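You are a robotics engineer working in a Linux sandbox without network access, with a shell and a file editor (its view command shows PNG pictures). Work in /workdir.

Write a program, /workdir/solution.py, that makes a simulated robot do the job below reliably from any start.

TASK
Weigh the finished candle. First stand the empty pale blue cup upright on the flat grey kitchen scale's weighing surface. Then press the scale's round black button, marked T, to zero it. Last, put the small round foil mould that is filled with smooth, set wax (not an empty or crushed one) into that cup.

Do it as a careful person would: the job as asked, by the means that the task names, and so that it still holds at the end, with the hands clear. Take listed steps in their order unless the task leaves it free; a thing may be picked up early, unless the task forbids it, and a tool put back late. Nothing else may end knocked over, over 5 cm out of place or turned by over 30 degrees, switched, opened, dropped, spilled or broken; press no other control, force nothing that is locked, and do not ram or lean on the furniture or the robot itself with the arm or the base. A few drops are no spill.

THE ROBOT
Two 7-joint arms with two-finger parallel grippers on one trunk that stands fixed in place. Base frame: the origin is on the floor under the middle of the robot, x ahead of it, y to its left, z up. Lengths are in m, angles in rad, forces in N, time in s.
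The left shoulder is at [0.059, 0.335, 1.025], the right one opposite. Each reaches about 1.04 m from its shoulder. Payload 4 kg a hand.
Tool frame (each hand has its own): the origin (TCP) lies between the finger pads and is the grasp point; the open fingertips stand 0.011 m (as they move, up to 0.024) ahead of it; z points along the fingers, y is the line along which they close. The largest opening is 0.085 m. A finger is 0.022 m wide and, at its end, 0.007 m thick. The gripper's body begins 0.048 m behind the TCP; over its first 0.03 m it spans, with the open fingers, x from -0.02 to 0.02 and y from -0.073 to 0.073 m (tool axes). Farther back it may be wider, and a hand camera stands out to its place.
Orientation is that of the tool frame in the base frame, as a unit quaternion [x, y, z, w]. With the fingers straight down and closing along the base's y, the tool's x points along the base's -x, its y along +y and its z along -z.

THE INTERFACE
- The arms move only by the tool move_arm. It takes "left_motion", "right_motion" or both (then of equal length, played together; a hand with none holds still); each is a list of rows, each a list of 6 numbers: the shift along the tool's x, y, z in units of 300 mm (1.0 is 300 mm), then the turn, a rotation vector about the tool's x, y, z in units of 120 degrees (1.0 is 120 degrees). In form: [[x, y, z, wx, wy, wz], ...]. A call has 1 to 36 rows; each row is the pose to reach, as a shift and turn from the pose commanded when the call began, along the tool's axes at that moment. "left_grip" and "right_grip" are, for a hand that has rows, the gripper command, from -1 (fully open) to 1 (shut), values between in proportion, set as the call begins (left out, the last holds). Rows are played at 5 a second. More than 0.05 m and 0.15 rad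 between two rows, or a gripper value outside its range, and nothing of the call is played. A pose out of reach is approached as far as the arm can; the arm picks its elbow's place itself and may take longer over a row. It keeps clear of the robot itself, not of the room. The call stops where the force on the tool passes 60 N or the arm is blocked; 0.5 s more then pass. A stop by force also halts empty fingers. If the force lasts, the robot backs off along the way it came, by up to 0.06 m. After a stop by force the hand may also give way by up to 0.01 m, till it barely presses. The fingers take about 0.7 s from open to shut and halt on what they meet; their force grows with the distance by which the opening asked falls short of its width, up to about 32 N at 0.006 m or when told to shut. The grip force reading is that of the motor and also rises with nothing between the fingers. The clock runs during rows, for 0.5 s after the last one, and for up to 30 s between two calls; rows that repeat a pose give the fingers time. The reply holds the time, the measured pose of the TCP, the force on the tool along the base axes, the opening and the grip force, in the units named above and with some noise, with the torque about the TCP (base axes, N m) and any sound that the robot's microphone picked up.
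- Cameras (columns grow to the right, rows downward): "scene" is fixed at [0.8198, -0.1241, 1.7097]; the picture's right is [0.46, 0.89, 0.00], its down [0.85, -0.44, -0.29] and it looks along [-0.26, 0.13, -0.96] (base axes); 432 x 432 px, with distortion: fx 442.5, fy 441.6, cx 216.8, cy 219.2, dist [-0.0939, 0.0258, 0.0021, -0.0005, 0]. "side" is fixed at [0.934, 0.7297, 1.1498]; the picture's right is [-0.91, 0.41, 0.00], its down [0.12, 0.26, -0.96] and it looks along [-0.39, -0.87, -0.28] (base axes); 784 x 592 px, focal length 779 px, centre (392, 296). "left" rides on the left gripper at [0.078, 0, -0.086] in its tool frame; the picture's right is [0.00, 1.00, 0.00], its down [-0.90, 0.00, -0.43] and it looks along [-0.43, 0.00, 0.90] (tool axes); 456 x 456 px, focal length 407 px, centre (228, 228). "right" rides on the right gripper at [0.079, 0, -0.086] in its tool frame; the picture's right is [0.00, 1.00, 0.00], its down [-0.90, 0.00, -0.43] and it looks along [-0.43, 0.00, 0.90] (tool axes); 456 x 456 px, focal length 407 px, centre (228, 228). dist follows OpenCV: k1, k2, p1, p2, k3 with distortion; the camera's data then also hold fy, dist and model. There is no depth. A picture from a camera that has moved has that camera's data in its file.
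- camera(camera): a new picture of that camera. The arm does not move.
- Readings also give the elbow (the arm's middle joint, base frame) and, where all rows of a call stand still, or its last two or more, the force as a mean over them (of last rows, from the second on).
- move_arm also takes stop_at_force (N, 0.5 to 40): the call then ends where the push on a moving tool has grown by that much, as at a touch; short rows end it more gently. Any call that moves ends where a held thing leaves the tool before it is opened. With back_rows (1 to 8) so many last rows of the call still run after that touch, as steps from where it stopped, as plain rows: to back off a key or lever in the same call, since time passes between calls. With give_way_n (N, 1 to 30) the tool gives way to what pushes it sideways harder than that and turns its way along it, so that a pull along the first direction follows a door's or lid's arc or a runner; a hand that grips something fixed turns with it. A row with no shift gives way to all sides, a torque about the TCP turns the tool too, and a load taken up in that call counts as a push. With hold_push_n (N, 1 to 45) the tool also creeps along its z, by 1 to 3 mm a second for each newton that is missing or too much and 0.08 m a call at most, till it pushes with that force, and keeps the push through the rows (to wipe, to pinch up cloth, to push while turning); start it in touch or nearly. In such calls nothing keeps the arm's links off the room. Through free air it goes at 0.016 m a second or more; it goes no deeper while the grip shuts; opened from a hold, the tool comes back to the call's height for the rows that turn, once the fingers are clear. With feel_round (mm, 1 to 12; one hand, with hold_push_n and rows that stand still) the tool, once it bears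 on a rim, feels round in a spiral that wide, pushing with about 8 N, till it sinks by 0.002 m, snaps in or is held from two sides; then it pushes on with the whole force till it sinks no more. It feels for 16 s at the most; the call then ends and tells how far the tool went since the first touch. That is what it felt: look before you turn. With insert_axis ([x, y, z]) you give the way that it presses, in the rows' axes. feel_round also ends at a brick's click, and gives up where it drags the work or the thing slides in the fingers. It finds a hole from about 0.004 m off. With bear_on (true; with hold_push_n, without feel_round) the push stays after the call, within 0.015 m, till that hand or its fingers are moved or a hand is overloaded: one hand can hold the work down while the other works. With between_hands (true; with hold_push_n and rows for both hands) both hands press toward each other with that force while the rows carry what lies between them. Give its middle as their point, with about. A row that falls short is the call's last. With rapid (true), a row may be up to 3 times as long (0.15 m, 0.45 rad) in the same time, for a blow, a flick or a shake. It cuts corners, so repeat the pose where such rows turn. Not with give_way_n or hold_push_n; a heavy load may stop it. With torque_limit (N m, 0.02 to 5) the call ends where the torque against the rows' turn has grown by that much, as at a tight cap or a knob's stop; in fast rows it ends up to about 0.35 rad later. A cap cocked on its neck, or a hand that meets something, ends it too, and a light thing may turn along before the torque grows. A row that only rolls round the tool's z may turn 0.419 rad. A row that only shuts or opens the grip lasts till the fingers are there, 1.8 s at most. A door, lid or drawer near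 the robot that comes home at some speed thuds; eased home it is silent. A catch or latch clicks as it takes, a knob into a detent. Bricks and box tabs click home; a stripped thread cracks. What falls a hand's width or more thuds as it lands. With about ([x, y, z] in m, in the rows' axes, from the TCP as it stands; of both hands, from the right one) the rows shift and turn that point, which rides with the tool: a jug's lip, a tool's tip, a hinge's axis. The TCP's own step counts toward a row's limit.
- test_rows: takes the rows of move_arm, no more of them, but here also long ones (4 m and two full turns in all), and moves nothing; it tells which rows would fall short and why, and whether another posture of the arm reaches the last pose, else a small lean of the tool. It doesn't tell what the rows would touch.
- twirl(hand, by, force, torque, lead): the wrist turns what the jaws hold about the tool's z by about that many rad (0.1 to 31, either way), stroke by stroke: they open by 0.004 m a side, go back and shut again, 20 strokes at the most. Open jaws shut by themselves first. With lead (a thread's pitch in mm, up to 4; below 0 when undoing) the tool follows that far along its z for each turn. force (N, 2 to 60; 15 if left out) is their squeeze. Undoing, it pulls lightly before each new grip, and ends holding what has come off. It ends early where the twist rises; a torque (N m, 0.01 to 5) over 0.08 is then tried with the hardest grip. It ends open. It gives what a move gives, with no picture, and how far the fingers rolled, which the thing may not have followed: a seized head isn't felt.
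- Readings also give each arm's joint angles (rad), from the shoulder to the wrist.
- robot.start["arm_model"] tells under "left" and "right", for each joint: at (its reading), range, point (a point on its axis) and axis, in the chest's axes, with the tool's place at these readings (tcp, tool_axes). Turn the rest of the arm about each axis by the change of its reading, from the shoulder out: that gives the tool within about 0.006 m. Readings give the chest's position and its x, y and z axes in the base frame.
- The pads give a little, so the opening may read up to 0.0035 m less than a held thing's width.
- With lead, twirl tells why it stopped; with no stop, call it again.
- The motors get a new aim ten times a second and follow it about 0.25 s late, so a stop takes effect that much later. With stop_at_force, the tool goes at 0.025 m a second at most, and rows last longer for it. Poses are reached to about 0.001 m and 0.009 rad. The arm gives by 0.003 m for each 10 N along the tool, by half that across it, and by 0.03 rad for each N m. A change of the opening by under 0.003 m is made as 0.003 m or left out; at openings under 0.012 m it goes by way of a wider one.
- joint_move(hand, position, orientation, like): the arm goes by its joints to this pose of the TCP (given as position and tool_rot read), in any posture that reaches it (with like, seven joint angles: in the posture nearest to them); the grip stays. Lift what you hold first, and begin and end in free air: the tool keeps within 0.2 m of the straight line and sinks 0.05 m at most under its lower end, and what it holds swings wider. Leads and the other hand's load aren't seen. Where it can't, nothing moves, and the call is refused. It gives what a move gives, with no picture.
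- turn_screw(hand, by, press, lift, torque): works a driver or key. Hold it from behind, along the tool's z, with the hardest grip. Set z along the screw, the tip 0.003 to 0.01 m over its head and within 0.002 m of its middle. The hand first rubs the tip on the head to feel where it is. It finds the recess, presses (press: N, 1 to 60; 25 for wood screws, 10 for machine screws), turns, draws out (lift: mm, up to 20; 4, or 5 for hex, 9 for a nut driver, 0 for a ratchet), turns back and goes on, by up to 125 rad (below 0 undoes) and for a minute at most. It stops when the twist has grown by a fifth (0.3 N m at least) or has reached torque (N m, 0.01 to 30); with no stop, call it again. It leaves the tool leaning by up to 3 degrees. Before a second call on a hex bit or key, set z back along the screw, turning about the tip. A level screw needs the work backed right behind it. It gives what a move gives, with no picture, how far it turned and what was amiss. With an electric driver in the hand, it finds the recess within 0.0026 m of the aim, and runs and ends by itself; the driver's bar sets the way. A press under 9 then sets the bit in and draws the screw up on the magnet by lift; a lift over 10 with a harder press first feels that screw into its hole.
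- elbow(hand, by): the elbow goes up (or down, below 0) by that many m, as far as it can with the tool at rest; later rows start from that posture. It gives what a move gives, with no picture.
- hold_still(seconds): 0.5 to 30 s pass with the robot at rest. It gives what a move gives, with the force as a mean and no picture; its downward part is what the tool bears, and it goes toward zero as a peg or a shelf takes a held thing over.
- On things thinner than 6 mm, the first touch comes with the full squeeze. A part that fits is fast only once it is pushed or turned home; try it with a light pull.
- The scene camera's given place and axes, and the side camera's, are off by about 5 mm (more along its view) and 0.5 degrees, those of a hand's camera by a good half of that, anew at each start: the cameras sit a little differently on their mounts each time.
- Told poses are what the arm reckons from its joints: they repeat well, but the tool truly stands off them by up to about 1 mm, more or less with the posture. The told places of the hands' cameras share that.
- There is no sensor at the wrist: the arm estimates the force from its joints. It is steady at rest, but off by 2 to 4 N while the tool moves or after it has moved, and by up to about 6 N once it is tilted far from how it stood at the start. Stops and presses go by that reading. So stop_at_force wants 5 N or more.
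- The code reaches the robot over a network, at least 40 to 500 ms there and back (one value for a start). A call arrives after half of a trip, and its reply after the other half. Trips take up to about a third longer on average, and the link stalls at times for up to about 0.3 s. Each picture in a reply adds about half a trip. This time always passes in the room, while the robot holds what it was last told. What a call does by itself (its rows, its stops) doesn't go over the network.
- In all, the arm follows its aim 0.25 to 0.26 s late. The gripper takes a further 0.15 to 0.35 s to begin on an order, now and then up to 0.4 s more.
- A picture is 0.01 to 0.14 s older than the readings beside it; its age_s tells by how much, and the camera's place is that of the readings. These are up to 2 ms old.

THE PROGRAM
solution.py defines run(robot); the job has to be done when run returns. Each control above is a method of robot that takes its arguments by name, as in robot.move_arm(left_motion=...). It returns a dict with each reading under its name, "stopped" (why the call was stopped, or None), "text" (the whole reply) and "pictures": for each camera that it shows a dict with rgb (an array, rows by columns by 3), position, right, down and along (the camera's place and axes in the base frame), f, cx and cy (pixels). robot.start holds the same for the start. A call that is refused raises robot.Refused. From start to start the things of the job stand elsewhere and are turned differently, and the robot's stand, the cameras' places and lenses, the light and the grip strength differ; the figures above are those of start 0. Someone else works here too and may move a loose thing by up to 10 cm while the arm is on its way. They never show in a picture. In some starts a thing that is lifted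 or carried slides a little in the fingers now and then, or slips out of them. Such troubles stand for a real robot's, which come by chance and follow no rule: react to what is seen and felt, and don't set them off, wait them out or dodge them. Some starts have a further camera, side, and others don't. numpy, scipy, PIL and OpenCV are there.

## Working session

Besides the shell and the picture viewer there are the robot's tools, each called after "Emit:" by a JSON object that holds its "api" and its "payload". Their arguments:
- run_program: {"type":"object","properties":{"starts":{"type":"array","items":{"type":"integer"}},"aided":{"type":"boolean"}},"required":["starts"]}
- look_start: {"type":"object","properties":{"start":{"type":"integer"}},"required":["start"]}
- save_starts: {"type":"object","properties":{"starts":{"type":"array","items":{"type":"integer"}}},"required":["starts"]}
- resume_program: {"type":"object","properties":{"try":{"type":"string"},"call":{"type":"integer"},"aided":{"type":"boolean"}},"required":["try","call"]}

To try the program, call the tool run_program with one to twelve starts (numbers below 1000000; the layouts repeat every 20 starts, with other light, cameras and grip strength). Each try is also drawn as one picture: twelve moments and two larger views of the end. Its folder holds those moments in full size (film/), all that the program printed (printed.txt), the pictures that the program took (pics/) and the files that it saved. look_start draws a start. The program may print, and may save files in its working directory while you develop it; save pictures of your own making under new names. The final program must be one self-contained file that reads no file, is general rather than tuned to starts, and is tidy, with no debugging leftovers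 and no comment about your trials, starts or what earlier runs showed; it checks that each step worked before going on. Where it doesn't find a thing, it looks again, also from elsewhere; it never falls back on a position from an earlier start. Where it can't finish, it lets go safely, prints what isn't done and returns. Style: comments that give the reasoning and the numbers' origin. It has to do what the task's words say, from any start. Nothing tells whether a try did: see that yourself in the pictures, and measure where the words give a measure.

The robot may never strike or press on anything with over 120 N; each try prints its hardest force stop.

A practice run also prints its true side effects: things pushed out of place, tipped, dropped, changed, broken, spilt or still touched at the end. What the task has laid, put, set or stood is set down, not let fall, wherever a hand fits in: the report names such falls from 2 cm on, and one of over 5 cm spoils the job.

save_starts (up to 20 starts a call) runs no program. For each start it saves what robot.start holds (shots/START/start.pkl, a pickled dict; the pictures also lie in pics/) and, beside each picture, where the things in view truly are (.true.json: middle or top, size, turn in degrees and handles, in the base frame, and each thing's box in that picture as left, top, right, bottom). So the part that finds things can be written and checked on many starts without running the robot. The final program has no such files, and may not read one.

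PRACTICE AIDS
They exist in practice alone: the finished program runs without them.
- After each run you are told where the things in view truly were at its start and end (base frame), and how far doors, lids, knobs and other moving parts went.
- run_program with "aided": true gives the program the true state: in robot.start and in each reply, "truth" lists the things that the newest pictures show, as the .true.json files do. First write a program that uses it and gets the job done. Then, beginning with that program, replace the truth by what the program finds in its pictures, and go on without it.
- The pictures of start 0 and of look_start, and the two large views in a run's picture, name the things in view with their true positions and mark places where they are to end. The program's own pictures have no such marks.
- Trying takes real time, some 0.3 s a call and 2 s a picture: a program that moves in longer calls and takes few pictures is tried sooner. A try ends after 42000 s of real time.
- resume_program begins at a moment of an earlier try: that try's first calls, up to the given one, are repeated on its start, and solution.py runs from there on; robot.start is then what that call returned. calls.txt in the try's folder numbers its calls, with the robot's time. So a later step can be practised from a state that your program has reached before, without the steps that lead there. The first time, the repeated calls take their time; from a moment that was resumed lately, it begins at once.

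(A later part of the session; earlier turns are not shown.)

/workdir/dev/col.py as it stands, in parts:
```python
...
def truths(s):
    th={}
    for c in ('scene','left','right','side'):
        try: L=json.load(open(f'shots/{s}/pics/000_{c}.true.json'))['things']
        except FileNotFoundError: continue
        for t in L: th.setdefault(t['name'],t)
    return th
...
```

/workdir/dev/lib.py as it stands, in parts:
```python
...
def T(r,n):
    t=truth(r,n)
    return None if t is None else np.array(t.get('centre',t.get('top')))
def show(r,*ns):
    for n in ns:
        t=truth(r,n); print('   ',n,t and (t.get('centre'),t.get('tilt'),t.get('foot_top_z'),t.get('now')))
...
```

```bash
cd /workdir; mkdir -p src; cat > src/p1_head.py <<'E'
"""Weigh the candle: cup onto the scale, press T, wax-filled mould into the cup.

The fixed camera gives rough places. Every place that a hand acts on is then
measured from close by with that hand's camera, which is first calibrated
against its own fingertips. After each step the program looks at what is really
on the scale and does whichever step is due, so that a moved or slipped thing
leads to a repeat of the step.

Lengths are in m, angles in rad, forces in N; places are in the base frame.
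"""
import math
from collections import namedtuple

import cv2
import numpy as np
from scipy.optimize import least_squares
from scipy.spatial.transform import Rotation

UP = np.array([0.0, 0.0, 1.0])

# ---- The things' own dimensions ----
CUP_R, CUP_H, CUP_FLOOR = 0.040, 0.060, 0.004  # rim radius, height, floor thickness
MOULD_R, MOULD_H = 0.0195, 0.014
WAX_R, WAX_H = 0.0175, 0.0125    # mean radius and height of the mould's crimped edge
SCALE_HALF, SCALE_H = np.array([0.110, 0.085]), 0.018
# On the scale's top, from its middle: away from the display, and to the left.
PAN_AT, PAN_HALF = np.array([0.018, 0.0]), 0.070
BUTTON_AT, BUTTON_R, BUTTON_H = np.array([-0.086, -0.055]), 0.0085, 0.003
DISPLAY_AT, DISPLAY_HALF = np.array([-0.086, 0.0]), np.array([0.011, 0.029])
BENCH_HEIGHT = 0.76  # usual for a workbench; only seeds the measurement of it

# ---- The robot's dimensions ----
FULL_OPENING = 0.085
PAD_HALF_WIDTH = 0.011
# Behind its last 11 mm a finger is backed by a holder: 12.5 mm thick in all.
FINGER_END, FINGER_THICK = 0.011, 0.0125
CAMERA_AT = np.array([0.078, 0.0, -0.086])     # hand camera, in the tool frame
CAMERA_ALONG = np.array([-0.43, 0.0, 0.903])
TOP_DOWN_LEAN = 0.44  # leaning this far, the hand camera looks straight down


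def unit(angle):
    """Level unit vector(s) at this heading."""
    return np.stack([np.cos(angle), np.sin(angle), np.zeros_like(angle, float)], -1)


def level_distance(a, b):
    return float(np.hypot(a[0] - b[0], a[1] - b[1]))


def tip_ahead(opening):
    """How far the fingertips stand ahead of the TCP.

    Each finger swings on a 57.5 mm link, whose end lies 37 mm out and 44 mm
    ahead of its pivot when fully open; the tips are then 11 mm ahead.
    """
    out = 0.037 - (FULL_OPENING - opening) / 2
    return 0.011 - 0.044 + math.sqrt(0.0575 ** 2 - out ** 2)


def box_corners(xs, ys, zs):
    return np.array([[x, y, z] for x in xs for y in ys for z in zs])


def finger_boxes(opening):
    """Corners (tool frame) of boxes round each pad, holder and linkage."""
    inner, tip = opening / 2, tip_ahead(opening)
    for side in (-1, 1):
        for half_x, thick, start, end in ((PAD_HALF_WIDTH, 0.0075, 0.0, 0.038),
                                          (0.008, FINGER_THICK, 0.006, 0.042),
                                          (0.016, 0.034, 0.038, 0.065)):
            yield box_corners((-half_x, half_x), (side * inner, side * (inner + thick)),
                              (tip - start, tip - end))


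class Scale(namedtuple("Scale", "centre yaw")):
    """The middle of the scale's top, and the heading away from its display."""

    def point(self, at):
        at = np.asarray(at)
        return (self.centre + at[..., :1] * unit(self.yaw)
                + at[..., 1:] * unit(self.yaw + math.pi / 2))

    def local(self, place):
        offset = np.asarray(place) - self.centre
        return np.stack([offset @ unit(self.yaw), offset @ unit(self.yaw + math.pi / 2)], -1)

    def covers(self, place, margin=0.0):
        return np.all(np.abs(self.local(place)) < SCALE_HALF + margin, axis=-1)


E
cat > src/p2_vision.py <<'E'
# ======================================================================
# Seeing
# ======================================================================

def log_colours(rgb):
    """Redness and blueness as log ratios, which shade and exposure don't change."""
    r, g, b = np.moveaxis(np.log(rgb + 4.0), -1, 0)
    return r - g, b - (r + g) / 2


def sample(image, pixels):
    """Bilinear values at pixel places (the first pixel's middle is 0.5, 0.5)."""
    places = np.asarray(pixels, np.float32) - 0.5
    return cv2.remap(image, places[..., 0], places[..., 1], cv2.INTER_LINEAR,
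                     borderMode=cv2.BORDER_CONSTANT, borderValue=0)


class View:
    """One picture with its camera's geometry."""

    def __init__(self, picture, neutral=0.02):
        self.rgb = picture["rgb"].astype(np.float32)
        self.origin = np.array(picture["position"], float)
        self.axes = np.column_stack([picture[k] for k in ("right", "down", "along")])
        self.focal = np.array([picture["f"], picture.get("fy", picture["f"])])
        self.middle = np.array([picture["cx"], picture["cy"]])
        self.distortion = picture.get("dist")
        self.usable = np.zeros(self.rgb.shape[:2], np.float32)
        self.usable[2:-2, 2:-2] = 1
        self.grey = self.rgb.mean(axis=2)
        self.redness, blueness = log_colours(cv2.GaussianBlur(self.rgb, (0, 0), 1.0))
        # The pink table is the white balance: grey things are 0.10 bluer than it.
        # After that, pink reads -0.10, the scale and foil 0, cup and wax 0.12 to 0.16.
        table = (self.redness > 0.25) & (blueness > -0.22) & (self.grey > 70)
        self.neutral = float(np.median(blueness[table])) + 0.10 if table.mean() > 0.03 else neutral
        self.blueness = blueness - self.neutral

    def project(self, points, mount=None):
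        """Pixels of base-frame points; `mount` is a correction to try out."""
        origin, axes = (self.origin, self.axes) if mount is None else self.remounted(mount)
        seen = (np.asarray(points) - origin) @ axes
        depth = np.maximum(seen[..., 2], 1e-3)
        x, y = seen[..., 0] / depth, seen[..., 1] / depth
        if self.distortion is not None:
            k1, k2, p1, p2, k3 = self.distortion
            r2 = np.minimum(x * x + y * y, 1.5)  # the polynomial folds back far outside
            gain = 1 + r2 * (k1 + r2 * (k2 + r2 * k3))
            x, y = (x * gain + 2 * p1 * x * y + p2 * (r2 + 2 * x * x),
                    y * gain + p1 * (r2 + 2 * y * y) + 2 * p2 * x * y)
        return np.stack([x, y], -1) * self.focal + self.middle

    def remounted(self, mount):
        """The camera shifted along its own axes by mount[:3] and rolled by mount[3]."""
        roll = Rotation.from_rotvec([0, 0, mount[3]]).as_matrix()
        return self.origin + self.axes @ mount[:3], self.axes @ roll

    def hide(self, points):
        """Leave out the part of the picture that this convex body covers."""
        hull = cv2.convexHull(np.clip(self.project(points), -5000, 5000).astype(np.int32))
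        cv2.fillConvexPoly(self.usable, hull, 0)
        cv2.polylines(self.usable, [hull], True, 0, 3)

    def plan(self, centre, half, step):
        """Points of a level square round `centre`, and their pixels."""
        ticks = np.arange(-half, half + step / 2, step)
        x, y = np.meshgrid(ticks, ticks)
        points = centre + np.stack([x, y, np.zeros_like(x)], -1)
        return points, self.project(points)

    def at_height(self, point, height):
        """Where the line of sight through `point` has this height."""
        return self.origin + (point - self.origin) * (height - self.origin[2]) / (point[2] - self.origin[2])


def fit_outline(view, image, outline, start, reaches, least_step):
    """Fit a shape's parameters to the edges where `image` falls off outward.

    `outline(parameters)` gives pixels on the shape and pixels just outside them.
    Each pass looks for the edge within its reach (pixels) of the outline, then
    solves robustly. Returns the parameters and the share of the outline that
    has an edge on it, or None if too little of it shows.
    """
    parameters = np.array(start, float)
    for reach in reaches:
        pixels, outside = outline(parameters)
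        normals = outside - pixels
        normals /= np.linalg.norm(normals, axis=1, keepdims=True)
        ticks = np.arange(-reach - 1.5, reach + 1.51, 0.25)
        rays = pixels[:, None] + ticks[:, None] * normals[:, None]
        along = 1.2 * normals[:, None, ::-1] * [1, -1]
        profiles = sum(sample(image, rays + k * along) for k in (-1, 0, 1)) / 3
        profiles = cv2.GaussianBlur(profiles, (9, 1), 2)
        fall = profiles[:, :-12] - profiles[:, 12:]  # over 3 pixels: lenses blur that much
        fall[sample(view.usable, rays[:, 6:-6]) < 0.99] = 0
        found = fall.max(axis=1) > least_step
        if found.sum() < 0.25 * len(found):
            return None
        edges = pixels + ticks[6:-6][fall.argmax(axis=1), None] * normals

        def misfit(values):
            return ((outline(values)[0] - edges) * normals).sum(axis=1)[found]

        parameters = least_squares(misfit, parameters, loss="cauchy", f_scale=max(0.7, reach / 5),
                                   x_scale=0.001, max_nfev=30).x
    return parameters, float((np.abs(misfit(parameters)) < max(1.2, reaches[-1] / 2)).sum() / len(found))


def finger_edges(opening):
    """Points on the pads' silhouette as the hand camera sees it, and points just outside."""
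    inner, tip, half = opening / 2, tip_ahead(opening) + TIP_TRIM, PAD_HALF_WIDTH
    lines = (((half, inner + 0.001, tip), (half, inner + 0.006, tip), (0, 0, 1)),            # end
             ((0.008, inner, tip), (-0.006, inner, tip), (0, -1, 0)),                        # inner tip
             ((-half, inner, tip - 0.005), (-half, inner, tip - 0.024), (0, -1, 0)))         # far side
    points, outward = [], []
    for side in (-1, 1):
        for first, last, normal in lines:
            points.append(np.linspace(first, last, 10) * [1, side, 1])
            outward.append(np.tile(np.multiply(normal, [1, side, 1]), (10, 1)))
    return np.vstack(points), np.vstack(points) + 0.001 * np.vstack(outward)

TIP_TRIM=0.0

def measure_mount(view, tcp, rotation, opening):
    """The hand camera's error on its mount, from where the dark fingertips show.

    The told place is about 3 mm off, while cup and fingers have 2 mm of play.
    A small tilt is taken up as a shift, which is exact at the fingers' distance.
    """
    points, outside = (tcp + p @ rotation.T for p in finger_edges(opening))
    normals = view.project(outside) - view.project(points)
    normals *= 2 / np.linalg.norm(normals, axis=1, keepdims=True)
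    # Coarse search over three times the expected error, then a fit.
    across, deep = np.arange(-0.009, 0.0091, 0.0006), np.arange(-0.012, 0.0121, 0.002)
    shifts = box_corners(across, across, deep)
    pixels = view.project(points - (shifts @ view.axes.T)[:, None])
    contrast = sample(view.grey, pixels + normals) - sample(view.grey, pixels - normals)
    best = shifts[np.tanh(contrast / 25).sum(axis=1).argmax()]
    fit = fit_outline(view, -view.grey, lambda m: (view.project(points, m), view.project(outside, m)),
                      [*best, 0], (4, 2), 12)
    return fit[0] if fit and fit[1] > 0.75 else None


def find_discs(view, likeness, centre, half, radius, least):
    """Level discs of this radius near `centre`, best first, as (score, place).

    `likeness` is an image from 0 to 1; a disc is like inside and unlike round it.
    """
    step = radius / 8
    points, pixels = view.plan(centre, half + 1.4 * radius, step)
    usable = sample(view.usable, pixels) > 0.99
    like = sample(likeness, pixels)
    score, count = np.zeros_like(like), np.zeros_like(like)
    headings = unit(np.arange(24) * math.pi / 12)[:, 1::-1]
    for heading in headings:
        inner, outer = (tuple(-np.rint(heading * k * radius / step).astype(int)) for k in (0.78, 1.28))
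        both = np.roll(usable, inner, (0, 1)) & np.roll(usable, outer, (0, 1))
        score += both * np.roll(like, inner, (0, 1)) * (1 - np.roll(like, outer, (0, 1)))
        count += both
    # Up to 40 % of a disc may be hidden without costing it anything.
    score = cv2.GaussianBlur(score / np.maximum(count, 0.6 * len(headings)), (0, 0), 0.8)
    score[np.abs(points - centre).max(axis=2) > half] = 0
    peaks = (score == cv2.dilate(score, np.ones((9, 9), np.uint8))) & (score > least)
    return sorted(zip(score[peaks], points[peaks]), key=lambda peak: -peak[0])[:6]


def fit_circle(view, image, centre, radius, least_step, reach, free_height=False):
    """The level circle's middle that fits the edges within `reach` (m) of it."""
    spokes = unit(np.arange(72) * math.pi / 36)

    def middle(values):
        return values if free_height else np.append(values, centre[2])

    def outline(values):
        return tuple(view.project(middle(values) + r * spokes) for r in (radius, radius + 0.001))

    pixels_per_m = view.focal[0] / np.linalg.norm(centre - view.origin)
    last = max(2.5, reach * pixels_per_m / 3)
    fit = fit_outline(view, image, outline, centre if free_height else centre[:2],
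                      (max(last, reach * pixels_per_m), 1.5 * last, last), least_step)
    return fit and (middle(fit[0]), fit[1])


def pale_blue(view):
    return np.clip((view.blueness - 0.025) / 0.055, 0, 1)


def blue_edges(view):
    """Falls off from cup or wax to the pink table and to the grey scale alike."""
    return view.rgb[..., 2] - 0.75 * view.rgb[..., 0]


def roughness(view, centre, radius):
    """Fine contrast within a disc: crumpled foil glitters, set wax doesn't."""
    points, pixels = view.plan(centre, radius, 0.0005)
    light = np.log(sample(view.grey, pixels) + 10)
    inside = (np.linalg.norm(points - centre, axis=2) < radius) & (sample(view.usable, pixels) > 0.99)
    detail = light - cv2.GaussianBlur(light, (0, 0), 3)
    return float(detail[inside].std()) if inside.sum() > 50 else math.nan


def see_cup(view, near, half):
    """The middle of the upright cup's rim, within `half` of `near` and about as high.

    The rim's known width gives its height, which also tells it from other discs.
    """
    for _, rough in find_discs(view, pale_blue(view), near, half, CUP_R, 0.4):
        fit = fit_circle(view, blue_edges(view), rough, CUP_R, 5, 0.008, free_height=True)
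        if fit and fit[1] > 0.4 and abs(fit[0][2] - near[2]) < 0.03:
            return fit[0]
    return None


def see_mould(view, near, half):
    """The middle of the wax's top, within `half` of `near` and at its height."""
    for _, rough in find_discs(view, pale_blue(view), near, half, WAX_R, 0.5):
        fit = fit_circle(view, view.blueness, rough, WAX_R, 0.03, 0.005)
        if fit and fit[1] > 0.4 and roughness(view, fit[0], 0.65 * WAX_R) < 0.06:
            return fit[0]
    return None


def spot_scale(view, near, half):
    """The scale, roughly and either way round: a slab of its size amid the pink."""
    step = 0.003
    points, pixels = view.plan(near, half, step)
    slab = ((sample(view.redness, pixels) < 0.17) & (sample(view.usable, pixels) > 0.99)).astype(np.uint8)
    slab = cv2.morphologyEx(slab, cv2.MORPH_CLOSE, np.ones((3, 3), np.uint8))
    # Rolling a 0.10 m disc round inside it drops the cup and other neighbours.
    slab = cv2.morphologyEx(slab, cv2.MORPH_OPEN, cv2.getStructuringElement(cv2.MORPH_ELLIPSE, (33, 33)))
    found = []
    for contour in cv2.findContours(slab, cv2.RETR_EXTERNAL, cv2.CHAIN_APPROX_NONE)[0]:
        (column, row), sides, angle = cv2.minAreaRect(contour)
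        sizes = (np.sort(sides)[::-1] + 1) * step / (2 * SCALE_HALF)
        filled = cv2.contourArea(contour) / max(sides[0] * sides[1], 1)
        if filled > 0.85 and abs(sizes[0] / sizes[1] - 1) < 0.1 and abs(sizes.mean() - 1) < 0.2:
            centre = points[0, 0] + [column * step, row * step, 0]
            # It looks larger by as much as it is nearer than assumed.
            centre = view.origin + (centre - view.origin) / sizes.mean()
            yaw = math.radians(angle + (90 if sides[0] < sides[1] else 0))
            found.append((np.abs(sizes - 1).sum(), Scale(centre, yaw)))
    return min(found, key=lambda f: f[0])[1] if found else None


def see_button(view, near):
    """The middle of the black button's top, within a few mm of `near`."""
    _, pixels = view.plan(near, 0.018, 0.002)
    around = max(float(np.median(sample(view.grey, pixels))), 1.0)
    dark = np.clip((0.85 - view.grey / around) / 0.25, 0, 1)
    for _, rough in find_discs(view, dark, near, 0.008, BUTTON_R, 0.45):
        fit = fit_circle(view, -view.grey, rough, BUTTON_R, 8, 0.002)
        if fit and fit[1] > 0.5:
            return fit[0]
    return None


def see_scale(view, near):
    """The scale's top from its four sides; the button tells which end is which."""
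    rough = spot_scale(view, near, 0.3)
    if rough is None:
        return None
    ticks, ones = np.linspace(-0.7, 0.7, 20), np.ones(20)  # short of the round corners
    sides = np.vstack([np.column_stack(pair) for pair in
                       ((ones, ticks), (-ones, ticks), (ticks, ones), (ticks, -ones))])

    def outline(values):
        scale = Scale(values[:3], values[3])
        return tuple(view.project(scale.point(sides * SCALE_HALF + grow * np.trunc(sides)))
                     for grow in (0, 0.001))

    fit = fit_outline(view, -view.redness, outline, [*rough.centre, rough.yaw], (10, 4, 2.5), 0.06)
    if fit is None or fit[1] < 0.6:
        return None
    for turn in (0, math.pi):
        scale = Scale(fit[0][:3], fit[0][3] + turn)
        if see_button(view, scale.point(BUTTON_AT) + BUTTON_H * UP) is not None:
            return scale
    return None


E
cat > dev/vt.py <<'E'
import sys,pickle,json,time,numpy as np,cv2
sys.path.insert(0,'dev')
exec(open('src/p1_head.py').read()+open('src/p2_vision.py').read())
from col import truths
def toolpose(r,h): return np.array(r[h+'_position']),Rotation.from_quat(r[h+'_tool_rot']).as_matrix()
E
cat > dev/t_cal.py <<'E'
exec(open('dev/vt.py').read())
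M=[];t0=time.time()
for s in range(60):
    d=pickle.load(open(f'shots/{s}/start.pkl','rb'))
    for h in ('left','right'):
        v=View(d['pictures'][h]); p,R=toolpose(d,h)
        m=measure_mount(v,p,R,d[h+'_opening'])
        if m is None: print(s,h,'none'); continue
        M.append(np.r_[m,R.T@(v.origin-p)-CAMERA_AT])
M=np.array(M)*1000; print(len(M),time.time()-t0); print(M.mean(0).round(2),M.std(0).round(2),np.abs(M).max(0).round(1)); print(np.corrcoef(M.T).round(2))
E
cat > dev/t_scene.py <<'E'
exec(open('dev/vt.py').read())
for s in range(60):
    d=pickle.load(open(f'shots/{s}/start.pkl','rb')); th=truths(s); t0=time.time()
    v=View(d['pictures']['scene'])
    sc=spot_scale(v,np.array([0.65,0,0.778]),0.7)
    pan=np.array(th['kitchen scale pan']['top'])
    out=f'{s} '
    out+='scale None' if sc is None else f'scale {np.round((sc.centre-pan+[0.018,0,0])*1000)} {np.degrees(sc.yaw):.0f}'
    for n,r,z in (('weighing cup',CUP_R,0.824),('wax-filled foil mould',WAX_R,0.776)):
        L=find_discs(v,pale_blue(v),np.array([0.65,0,z]),0.6,r,0.4)
        c=np.array(th[n]['centre'])
        out+='  | '+' '.join(f'{a:.2f}'+('*%d'%(1000*level_distance(p,c)) if level_distance(p,c)<0.03 else '') for a,p in L[:4])
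    print(out,'  %.1fs'%(time.time()-t0))
E
python3 dev/t_cal.py; python3 dev/t_scene.py
```

```text
0 left none
0 right none
1 left none
1 right none
2 right none
3 right none
4 left none
4 right none
5 left none
5 right none
6 left none
6 right none
7 left none
7 right none
8 left none
8 right none
9 left none
9 right none
10 left none
10 right none
11 left none
11 right none
12 left none
12 right none
13 left none
13 right none
14 left none
14 right none
15 right none
16 left none
16 right none
17 left none
17 right none
18 left none
18 right none
19 left none
19 right none
20 left none
20 right none
21 left none
21 right none
22 left none
22 right none
23 left none
23 right none
24 left none
24 right none
25 left none
25 right none
26 left none
26 right none
27 left none
27 right none
28 left none
28 right none
29 left none
30 left none
30 right none
31 left none
31 right none
32 left none
32 right none
33 left none
33 right none
34 left none
34 right none
35 left none
35 right none
36 left none
36 right none
37 left none
37 right none
38 left none
38 right none
39 right none
40 left none
40 right none
41 left none
41 right none
42 left none
42 right none
43 left none
43 right none
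44 left none
44 right none
45 left none
45 right none
46 left none
46 right none
47 left none
47 right none
48 left none
48 right none
49 left none
49 right none
50 left none
50 right none
51 left none
51 right none
52 left none
52 right none
53 right none
54 left none
54 right none
55 left none
55 right none
56 left none
56 right none
57 left none
57 right none
58 left none
58 right none
59 left none
59 right none
6 7.441385984420776
[ 0.89 -1.38  1.79  1.84 -1.72 -0.34 -1.61] [ 1.8   2.24  3.99 11.16  0.62  0.29  0.53] [ 3.3  4.3  7.8 18.1  2.2  0.7  2. ]
[[ 1.   -0.74 -0.02  0.37 -0.39  0.2  -0.46]
 [-0.74  1.    0.54 -0.14  0.77  0.36  0.81]
 [-0.02  0.54  1.   -0.32  0.6   0.37  0.78]
 [ 0.37 -0.14 -0.32  1.   -0.25  0.45 -0.4 ]
 [-0.39  0.77  0.6  -0.25  1.    0.68  0.93]
 [ 0.2   0.36  0.37  0.45  0.68  1.    0.51]
 [-0.46  0.81  0.78 -0.4   0.93  0.51  1.  ]]
0 scale [-5.  1. 11.] 180  | 0.96*6 0.79 0.49 0.49  | 0.86*9 0.59 0.54 0.51   0.1s
1 scale [ 9.  1. 11.] 180  | 0.94*8 0.70 0.57 0.49  | 0.83*8 0.66 0.61 0.54   0.1s
2 scale [ 8. 10.  3.] 0  | 0.95*10 0.72 0.52 0.52  | 0.85*12 0.63 0.58 0.56   0.1s
3 scale [-7. 10. 12.] 180  | 0.97*6 0.80 0.52 0.43  | 0.91*7 0.54 0.48 0.46   0.1s
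4 scale [-4.  6. 26.] 0  | 0.97*7 0.72 0.63 0.54  | 0.93*7 0.50 0.49 0.48   0.1s
5 scale [ 7.  0. 11.] 180  | 0.95*7 0.77 0.68 0.49  | 0.85*6 0.55 0.50 0.49   0.1s
6 scale [ 3. 14. 17.] 0  | 0.94*12 0.82 0.66 0.49  | 0.89*15 0.53 0.52 0.52   0.1s
7 scale [-5.  7. -3.] 180  | 0.94*2 0.62 0.55 0.49  | 0.91*5 0.57 0.54 0.49   0.1s
8 scale [ -1.   2. -28.] 180  | 0.88*2 0.64 0.43 0.41  | 0.70*4 0.53 0.51 0.49   0.1s
9 scale [-2. -2. 18.] 180  | 0.94*4 0.72 0.67 0.60  | 0.92*1 0.64 0.49 0.48   0.1s
10 scale [-5. -1. 17.] 180  | 0.95*5 0.78 0.62 0.57  | 0.72*3 0.64 0.52 0.49   0.1s
11 scale [11. -2. 18.] 180  | 0.95*8 0.65 0.58 0.58  | 0.83*9 0.63 0.59 0.56   0.1s
12 scale [-11.   1.  12.] 180  | 0.94*5 0.74 0.61 0.60  | 0.76*7 0.67 0.55 0.52   0.1s
13 scale [-0.  4. -3.] 180  | 0.96*3 0.57 0.52 0.41  | 0.90*5 0.57 0.45 0.44   0.1s
14 scale [-8. -0. 12.] 180  | 0.93*7 0.72 0.71 0.68  | 0.87*4 0.57 0.56 0.55   0.1s
15 scale [12.  2. 27.] 180  | 0.96*10 0.73 0.64 0.57  | 0.85*12 0.59 0.58 0.53   0.1s
16 scale [ 0. 12. 12.] 180  | 0.82*12 0.72 0.55 0.49  | 0.86*12 0.60 0.55 0.54   0.1s
17 scale [10.  2. 17.] 180  | 0.95*8 0.77 0.51 0.51  | 0.87*8 0.59 0.54 0.51   0.1s
18 scale [-6. 12. -3.] 180  | 0.95*9 0.52 0.52 0.46  | 0.90*10 0.58 0.57 0.44   0.1s
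19 scale [-7. 10.  3.] 180  | 0.95*5 0.46 0.45 0.45  | 0.90*8 0.46 0.45 0.44   0.1s
20 scale [ 8.  1. 11.] 0  | 0.96*8 0.80 0.76 0.72  | 0.86*8 0.51 0.50 0.50   0.1s
21 scale [-3.  4. -3.] 180  | 0.95*2 0.73 0.51  | 0.88*4 0.62 0.61 0.57   0.1s
22 scale [ 9. 12. 30.] 180  | 0.96*8 0.68 0.58 0.53  | 0.87*4 0.51 0.50 0.48   0.1s
23 scale [-6. -7.  3.] 180  | 0.95*9 0.71 0.46 0.46  | 0.91*8 0.63 0.55 0.53   0.1s
24 scale [-4. -6. 18.] 180  | 0.95*8 0.55 0.52 0.51  | 0.89*8 0.68 0.59 0.56   0.1s
25 scale [4. 6. 3.] 180  | 0.95*7 0.43 0.43 0.42  | 0.91*6 0.54 0.52 0.46   0.1s
26 scale [ 0. -5. -3.] 180  | 0.93*8 0.68 0.51 0.45  | 0.91*6 0.60 0.49 0.48   0.1s
27 scale [-0.  2. 10.] 0  | 0.95*5 0.72 0.64 0.55  | 0.87*3 0.84 0.56 0.56   0.1s
28 scale [ 6.  2. 38.] 180  | 0.94*2 0.69 0.55 0.51  | 0.87*1 0.76 0.57 0.54   0.1s
29 scale [ 5. -9. 18.] 180  | 0.94*11 0.72 0.67 0.63  | 0.89*11 0.52 0.52 0.51   0.1s
30 scale [-3.  1. 17.] 0  | 0.95*3 0.71 0.65 0.58  | 0.88*7 0.51 0.48 0.48   0.1s
31 scale [ 8. -1. 11.] 0  | 0.94*8 0.69 0.48 0.44  | 0.87*9 0.64 0.61 0.61   0.1s
32 scale [-5.  4. -3.] 180  | 0.79*5 0.73 0.68 0.57  | 0.91*6 0.51 0.50 0.48   0.1s
33 scale [-9.  1. 26.] 180  | 0.94*12 0.76 0.52 0.48  | 0.91*11 0.58 0.57 0.50   0.1s
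34 scale [ 1.  4. 18.] 180  | 0.96*0 0.71 0.58 0.45  | 0.88*2 0.52 0.50 0.50   0.1s
35 scale [ 1. -0. 11.] 180  | 0.95*3 0.73 0.66 0.56  | 0.88*0 0.75 0.50 0.50   0.1s
36 scale [-3.  4. 10.] 0  | 0.75 0.74*2 0.65 0.57  | 0.89*3 0.56 0.56 0.50   0.1s
37 scale [-3. 10. 12.] 0  | 0.85*4 0.60 0.50 0.48  | 0.88*7 0.49 0.47 0.47   0.1s
38 scale [11.  8.  3.] 0  | 0.96*11 0.53 0.48 0.47  | 0.92*11 0.51 0.47 0.47   0.1s
39 scale [ 7. -2. 12.] 0  | 0.95*6 0.71 0.63 0.62  | 0.85*6 0.53 0.49 0.49   0.1s
40 scale [ 7. 16. 31.] 180  | 0.97*9 0.56 0.49 0.47  | 0.92*8 0.70 0.57 0.54   0.1s
41 scale [ 9. 18. 26.] 180  | 0.95*17 0.72 0.46 0.46  | 0.86*19 0.68 0.60 0.58   0.1s
42 scale [-7. -4. 18.] 180  | 0.96*8 0.73 0.57 0.50  | 0.92*8 0.61 0.58 0.56   0.1s
43 scale [-1. -4.  3.] 0  | 0.96*3 0.71 0.48 0.46  | 0.92*4 0.58 0.48 0.48   0.1s
44 scale [-2.  6. -3.] 180  | 0.92*3 0.79 0.55 0.54  | 0.82*3 0.57 0.54 0.51   0.1s
45 scale [6. 2. 3.] 180  | 0.97*7 0.68 0.62 0.49  | 0.92*8 0.56 0.55 0.52   0.1s
46 scale [ 1. -2. 11.] 0  | 0.96*5 0.73 0.64 0.60  | 0.94*6 0.59 0.55 0.55   0.1s
47 scale [-9. -3.  3.] 0  | 0.92*9 0.76 0.53 0.52  | 0.83*12 0.58 0.58 0.57   0.1s
48 scale [-4. -1. 12.] 0  | 0.94*4 0.80 0.61 0.55  | 0.71*6 0.59 0.53 0.53   0.1s
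49 scale [ 1. -5.  3.] 0  | 0.91*9 0.73 0.69 0.59  | 0.80*6 0.58 0.54 0.54   0.1s
50 scale [ 6.  4. 17.] 180  | 0.96*9 0.71 0.62 0.56  | 0.87*7 0.50 0.49 0.48   0.1s
51 scale [-3.  6.  3.] 180  | 0.97*9 0.79 0.60 0.58  | 0.95*6 0.56 0.54 0.53   0.1s
52 scale [ 2.  1. 17.] 180  | 0.62*6 0.46 0.45 0.45  | 0.62*4 0.50 0.47 0.47   0.1s
53 scale [-9. -5. 18.] 180  | 0.95*8 0.74 0.67 0.61  | 0.91*8 0.68 0.58 0.51   0.1s
54 scale [-1.  2.  9.] 180  | 0.94*0 0.71 0.44 0.43  | 0.81*2 0.78 0.57 0.56   0.1s
55 scale [-4. -5. 18.] 180  | 0.96*2 0.80 0.71 0.64  | 0.89*5 0.55 0.54 0.50   0.1s
56 scale [ 2. -9.  3.] 180  | 0.71 0.71*9 0.56 0.55  | 0.91*12 0.59 0.59 0.52   0.1s
57 scale [ 2. -4. 37.] 0  | 0.75*11 0.69 0.60 0.47  | 0.88*8 0.59 0.50 0.47   0.1s
58 scale [-7. -4. 17.] 180  | 0.96*4 0.72 0.66 0.63  | 0.88*5 0.54 0.53 0.52   0.1s
59 scale [-5. -5. -3.] 180  | 0.93*6 0.73 0.48 0.48  | 0.86*6 0.65 0.58 0.53   0.1s
```

```bash
cd /workdir; ls; ls src dev runs; cat src/p1_head.py
```

```text
dev
pics
runs
shots
solution.py
src
start0
dev:
build.sh
col.py
e1.py
e2.py
e3.py
e4.py
fz.py
lib.py
m_left_0.png
m_left_1.png
m_right_0.png
m_right_1.png
m_scene_0.png
m_scene_1.png
m_side_0.png
m_side_1.png
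mont.py
prof.py
sheet.py
summ.py
t_cal.py
t_scene.py
vt.py
z.png
z2.png

runs:
002_start0
003_start4
004_start4
005_start4
005_start6

src:
p1_head.py
p2_vision.py
"""Weigh the candle: cup onto the scale, press T, wax-filled mould into the cup.

The fixed camera gives rough places. Every place that a hand acts on is then
measured from close by with that hand's camera, which is first calibrated
against its own fingertips. After each step the program looks at what is really
on the scale and does whichever step is due, so that a moved or slipped thing
leads to a repeat of the step.

Lengths are in m, angles in rad, forces in N; places are in the base frame.
"""
import math
from collections import namedtuple

import cv2
import numpy as np
from scipy.optimize import least_squares
from scipy.spatial.transform import Rotation

UP = np.array([0.0, 0.0, 1.0])

# ---- The things' own dimensions ----
CUP_R, CUP_H, CUP_FLOOR = 0.040, 0.060, 0.004  # rim radius, height, floor thickness
MOULD_R, MOULD_H = 0.0195, 0.014
WAX_R, WAX_H = 0.0175, 0.0125    # mean radius and height of the mould's crimped edge
SCALE_HALF, SCALE_H = np.array([0.110, 0.085]), 0.018
# On the scale's top, from its middle: away from the display, and to the left.
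PAN_AT, PAN_HALF = np.array([0.018, 0.0]), 0.070
BUTTON_AT, BUTTON_R, BUTTON_H = np.array([-0.086, -0.055]), 0.0085, 0.003
DISPLAY_AT, DISPLAY_HALF = np.array([-0.086, 0.0]), np.array([0.011, 0.029])
BENCH_HEIGHT = 0.76  # usual for a workbench; only seeds the measurement of it

# ---- The robot's dimensions ----
FULL_OPENING = 0.085
PAD_HALF_WIDTH = 0.011
# Behind its last 11 mm a finger is backed by a holder: 12.5 mm thick in all.
FINGER_END, FINGER_THICK = 0.011, 0.0125
CAMERA_AT = np.array([0.078, 0.0, -0.086])     # hand camera, in the tool frame
CAMERA_ALONG = np.array([-0.43, 0.0, 0.903])
TOP_DOWN_LEAN = 0.44  # leaning this far, the hand camera looks straight down


def unit(angle):
    """Level unit vector(s) at this heading."""
    return np.stack([np.cos(angle), np.sin(angle), np.zeros_like(angle, float)], -1)


def level_distance(a, b):
    return float(np.hypot(a[0] - b[0], a[1] - b[1]))


def tip_ahead(opening):
    """How far the fingertips stand ahead of the TCP.

    Each finger swings on a 57.5 mm link, whose end lies 37 mm out and 44 mm
    ahead of its pivot when fully open; the tips are then 11 mm ahead.
    """
    out = 0.037 - (FULL_OPENING - opening) / 2
    return 0.011 - 0.044 + math.sqrt(0.0575 ** 2 - out ** 2)


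def box_corners(xs, ys, zs):
    return np.array([[x, y, z] for x in xs for y in ys for z in zs])


def finger_boxes(opening):
    """Corners (tool frame) of boxes round each pad, holder and linkage."""
    inner, tip = opening / 2, tip_ahead(opening)
    for side in (-1, 1):
        for half_x, thick, start, end in ((PAD_HALF_WIDTH, 0.0075, 0.0, 0.038),
                                          (0.008, FINGER_THICK, 0.006, 0.042),
                                          (0.016, 0.034, 0.038, 0.065)):
            yield box_corners((-half_x, half_x), (side * inner, side * (inner + thick)),
                              (tip - start, tip - end))


class Scale(namedtuple("Scale", "centre yaw")):
    """The middle of the scale's top, and the heading away from its display."""

    def point(self, at):
        at = np.asarray(at)
        return (self.centre + at[..., :1] * unit(self.yaw)
                + at[..., 1:] * unit(self.yaw + math.pi / 2))

    def local(self, place):
        offset = np.asarray(place) - self.centre
        return np.stack([offset @ unit(self.yaw), offset @ unit(self.yaw + math.pi / 2)], -1)

    def covers(self, place, margin=0.0):
        return np.all(np.abs(self.local(place)) < SCALE_HALF + margin, axis=-1)
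```

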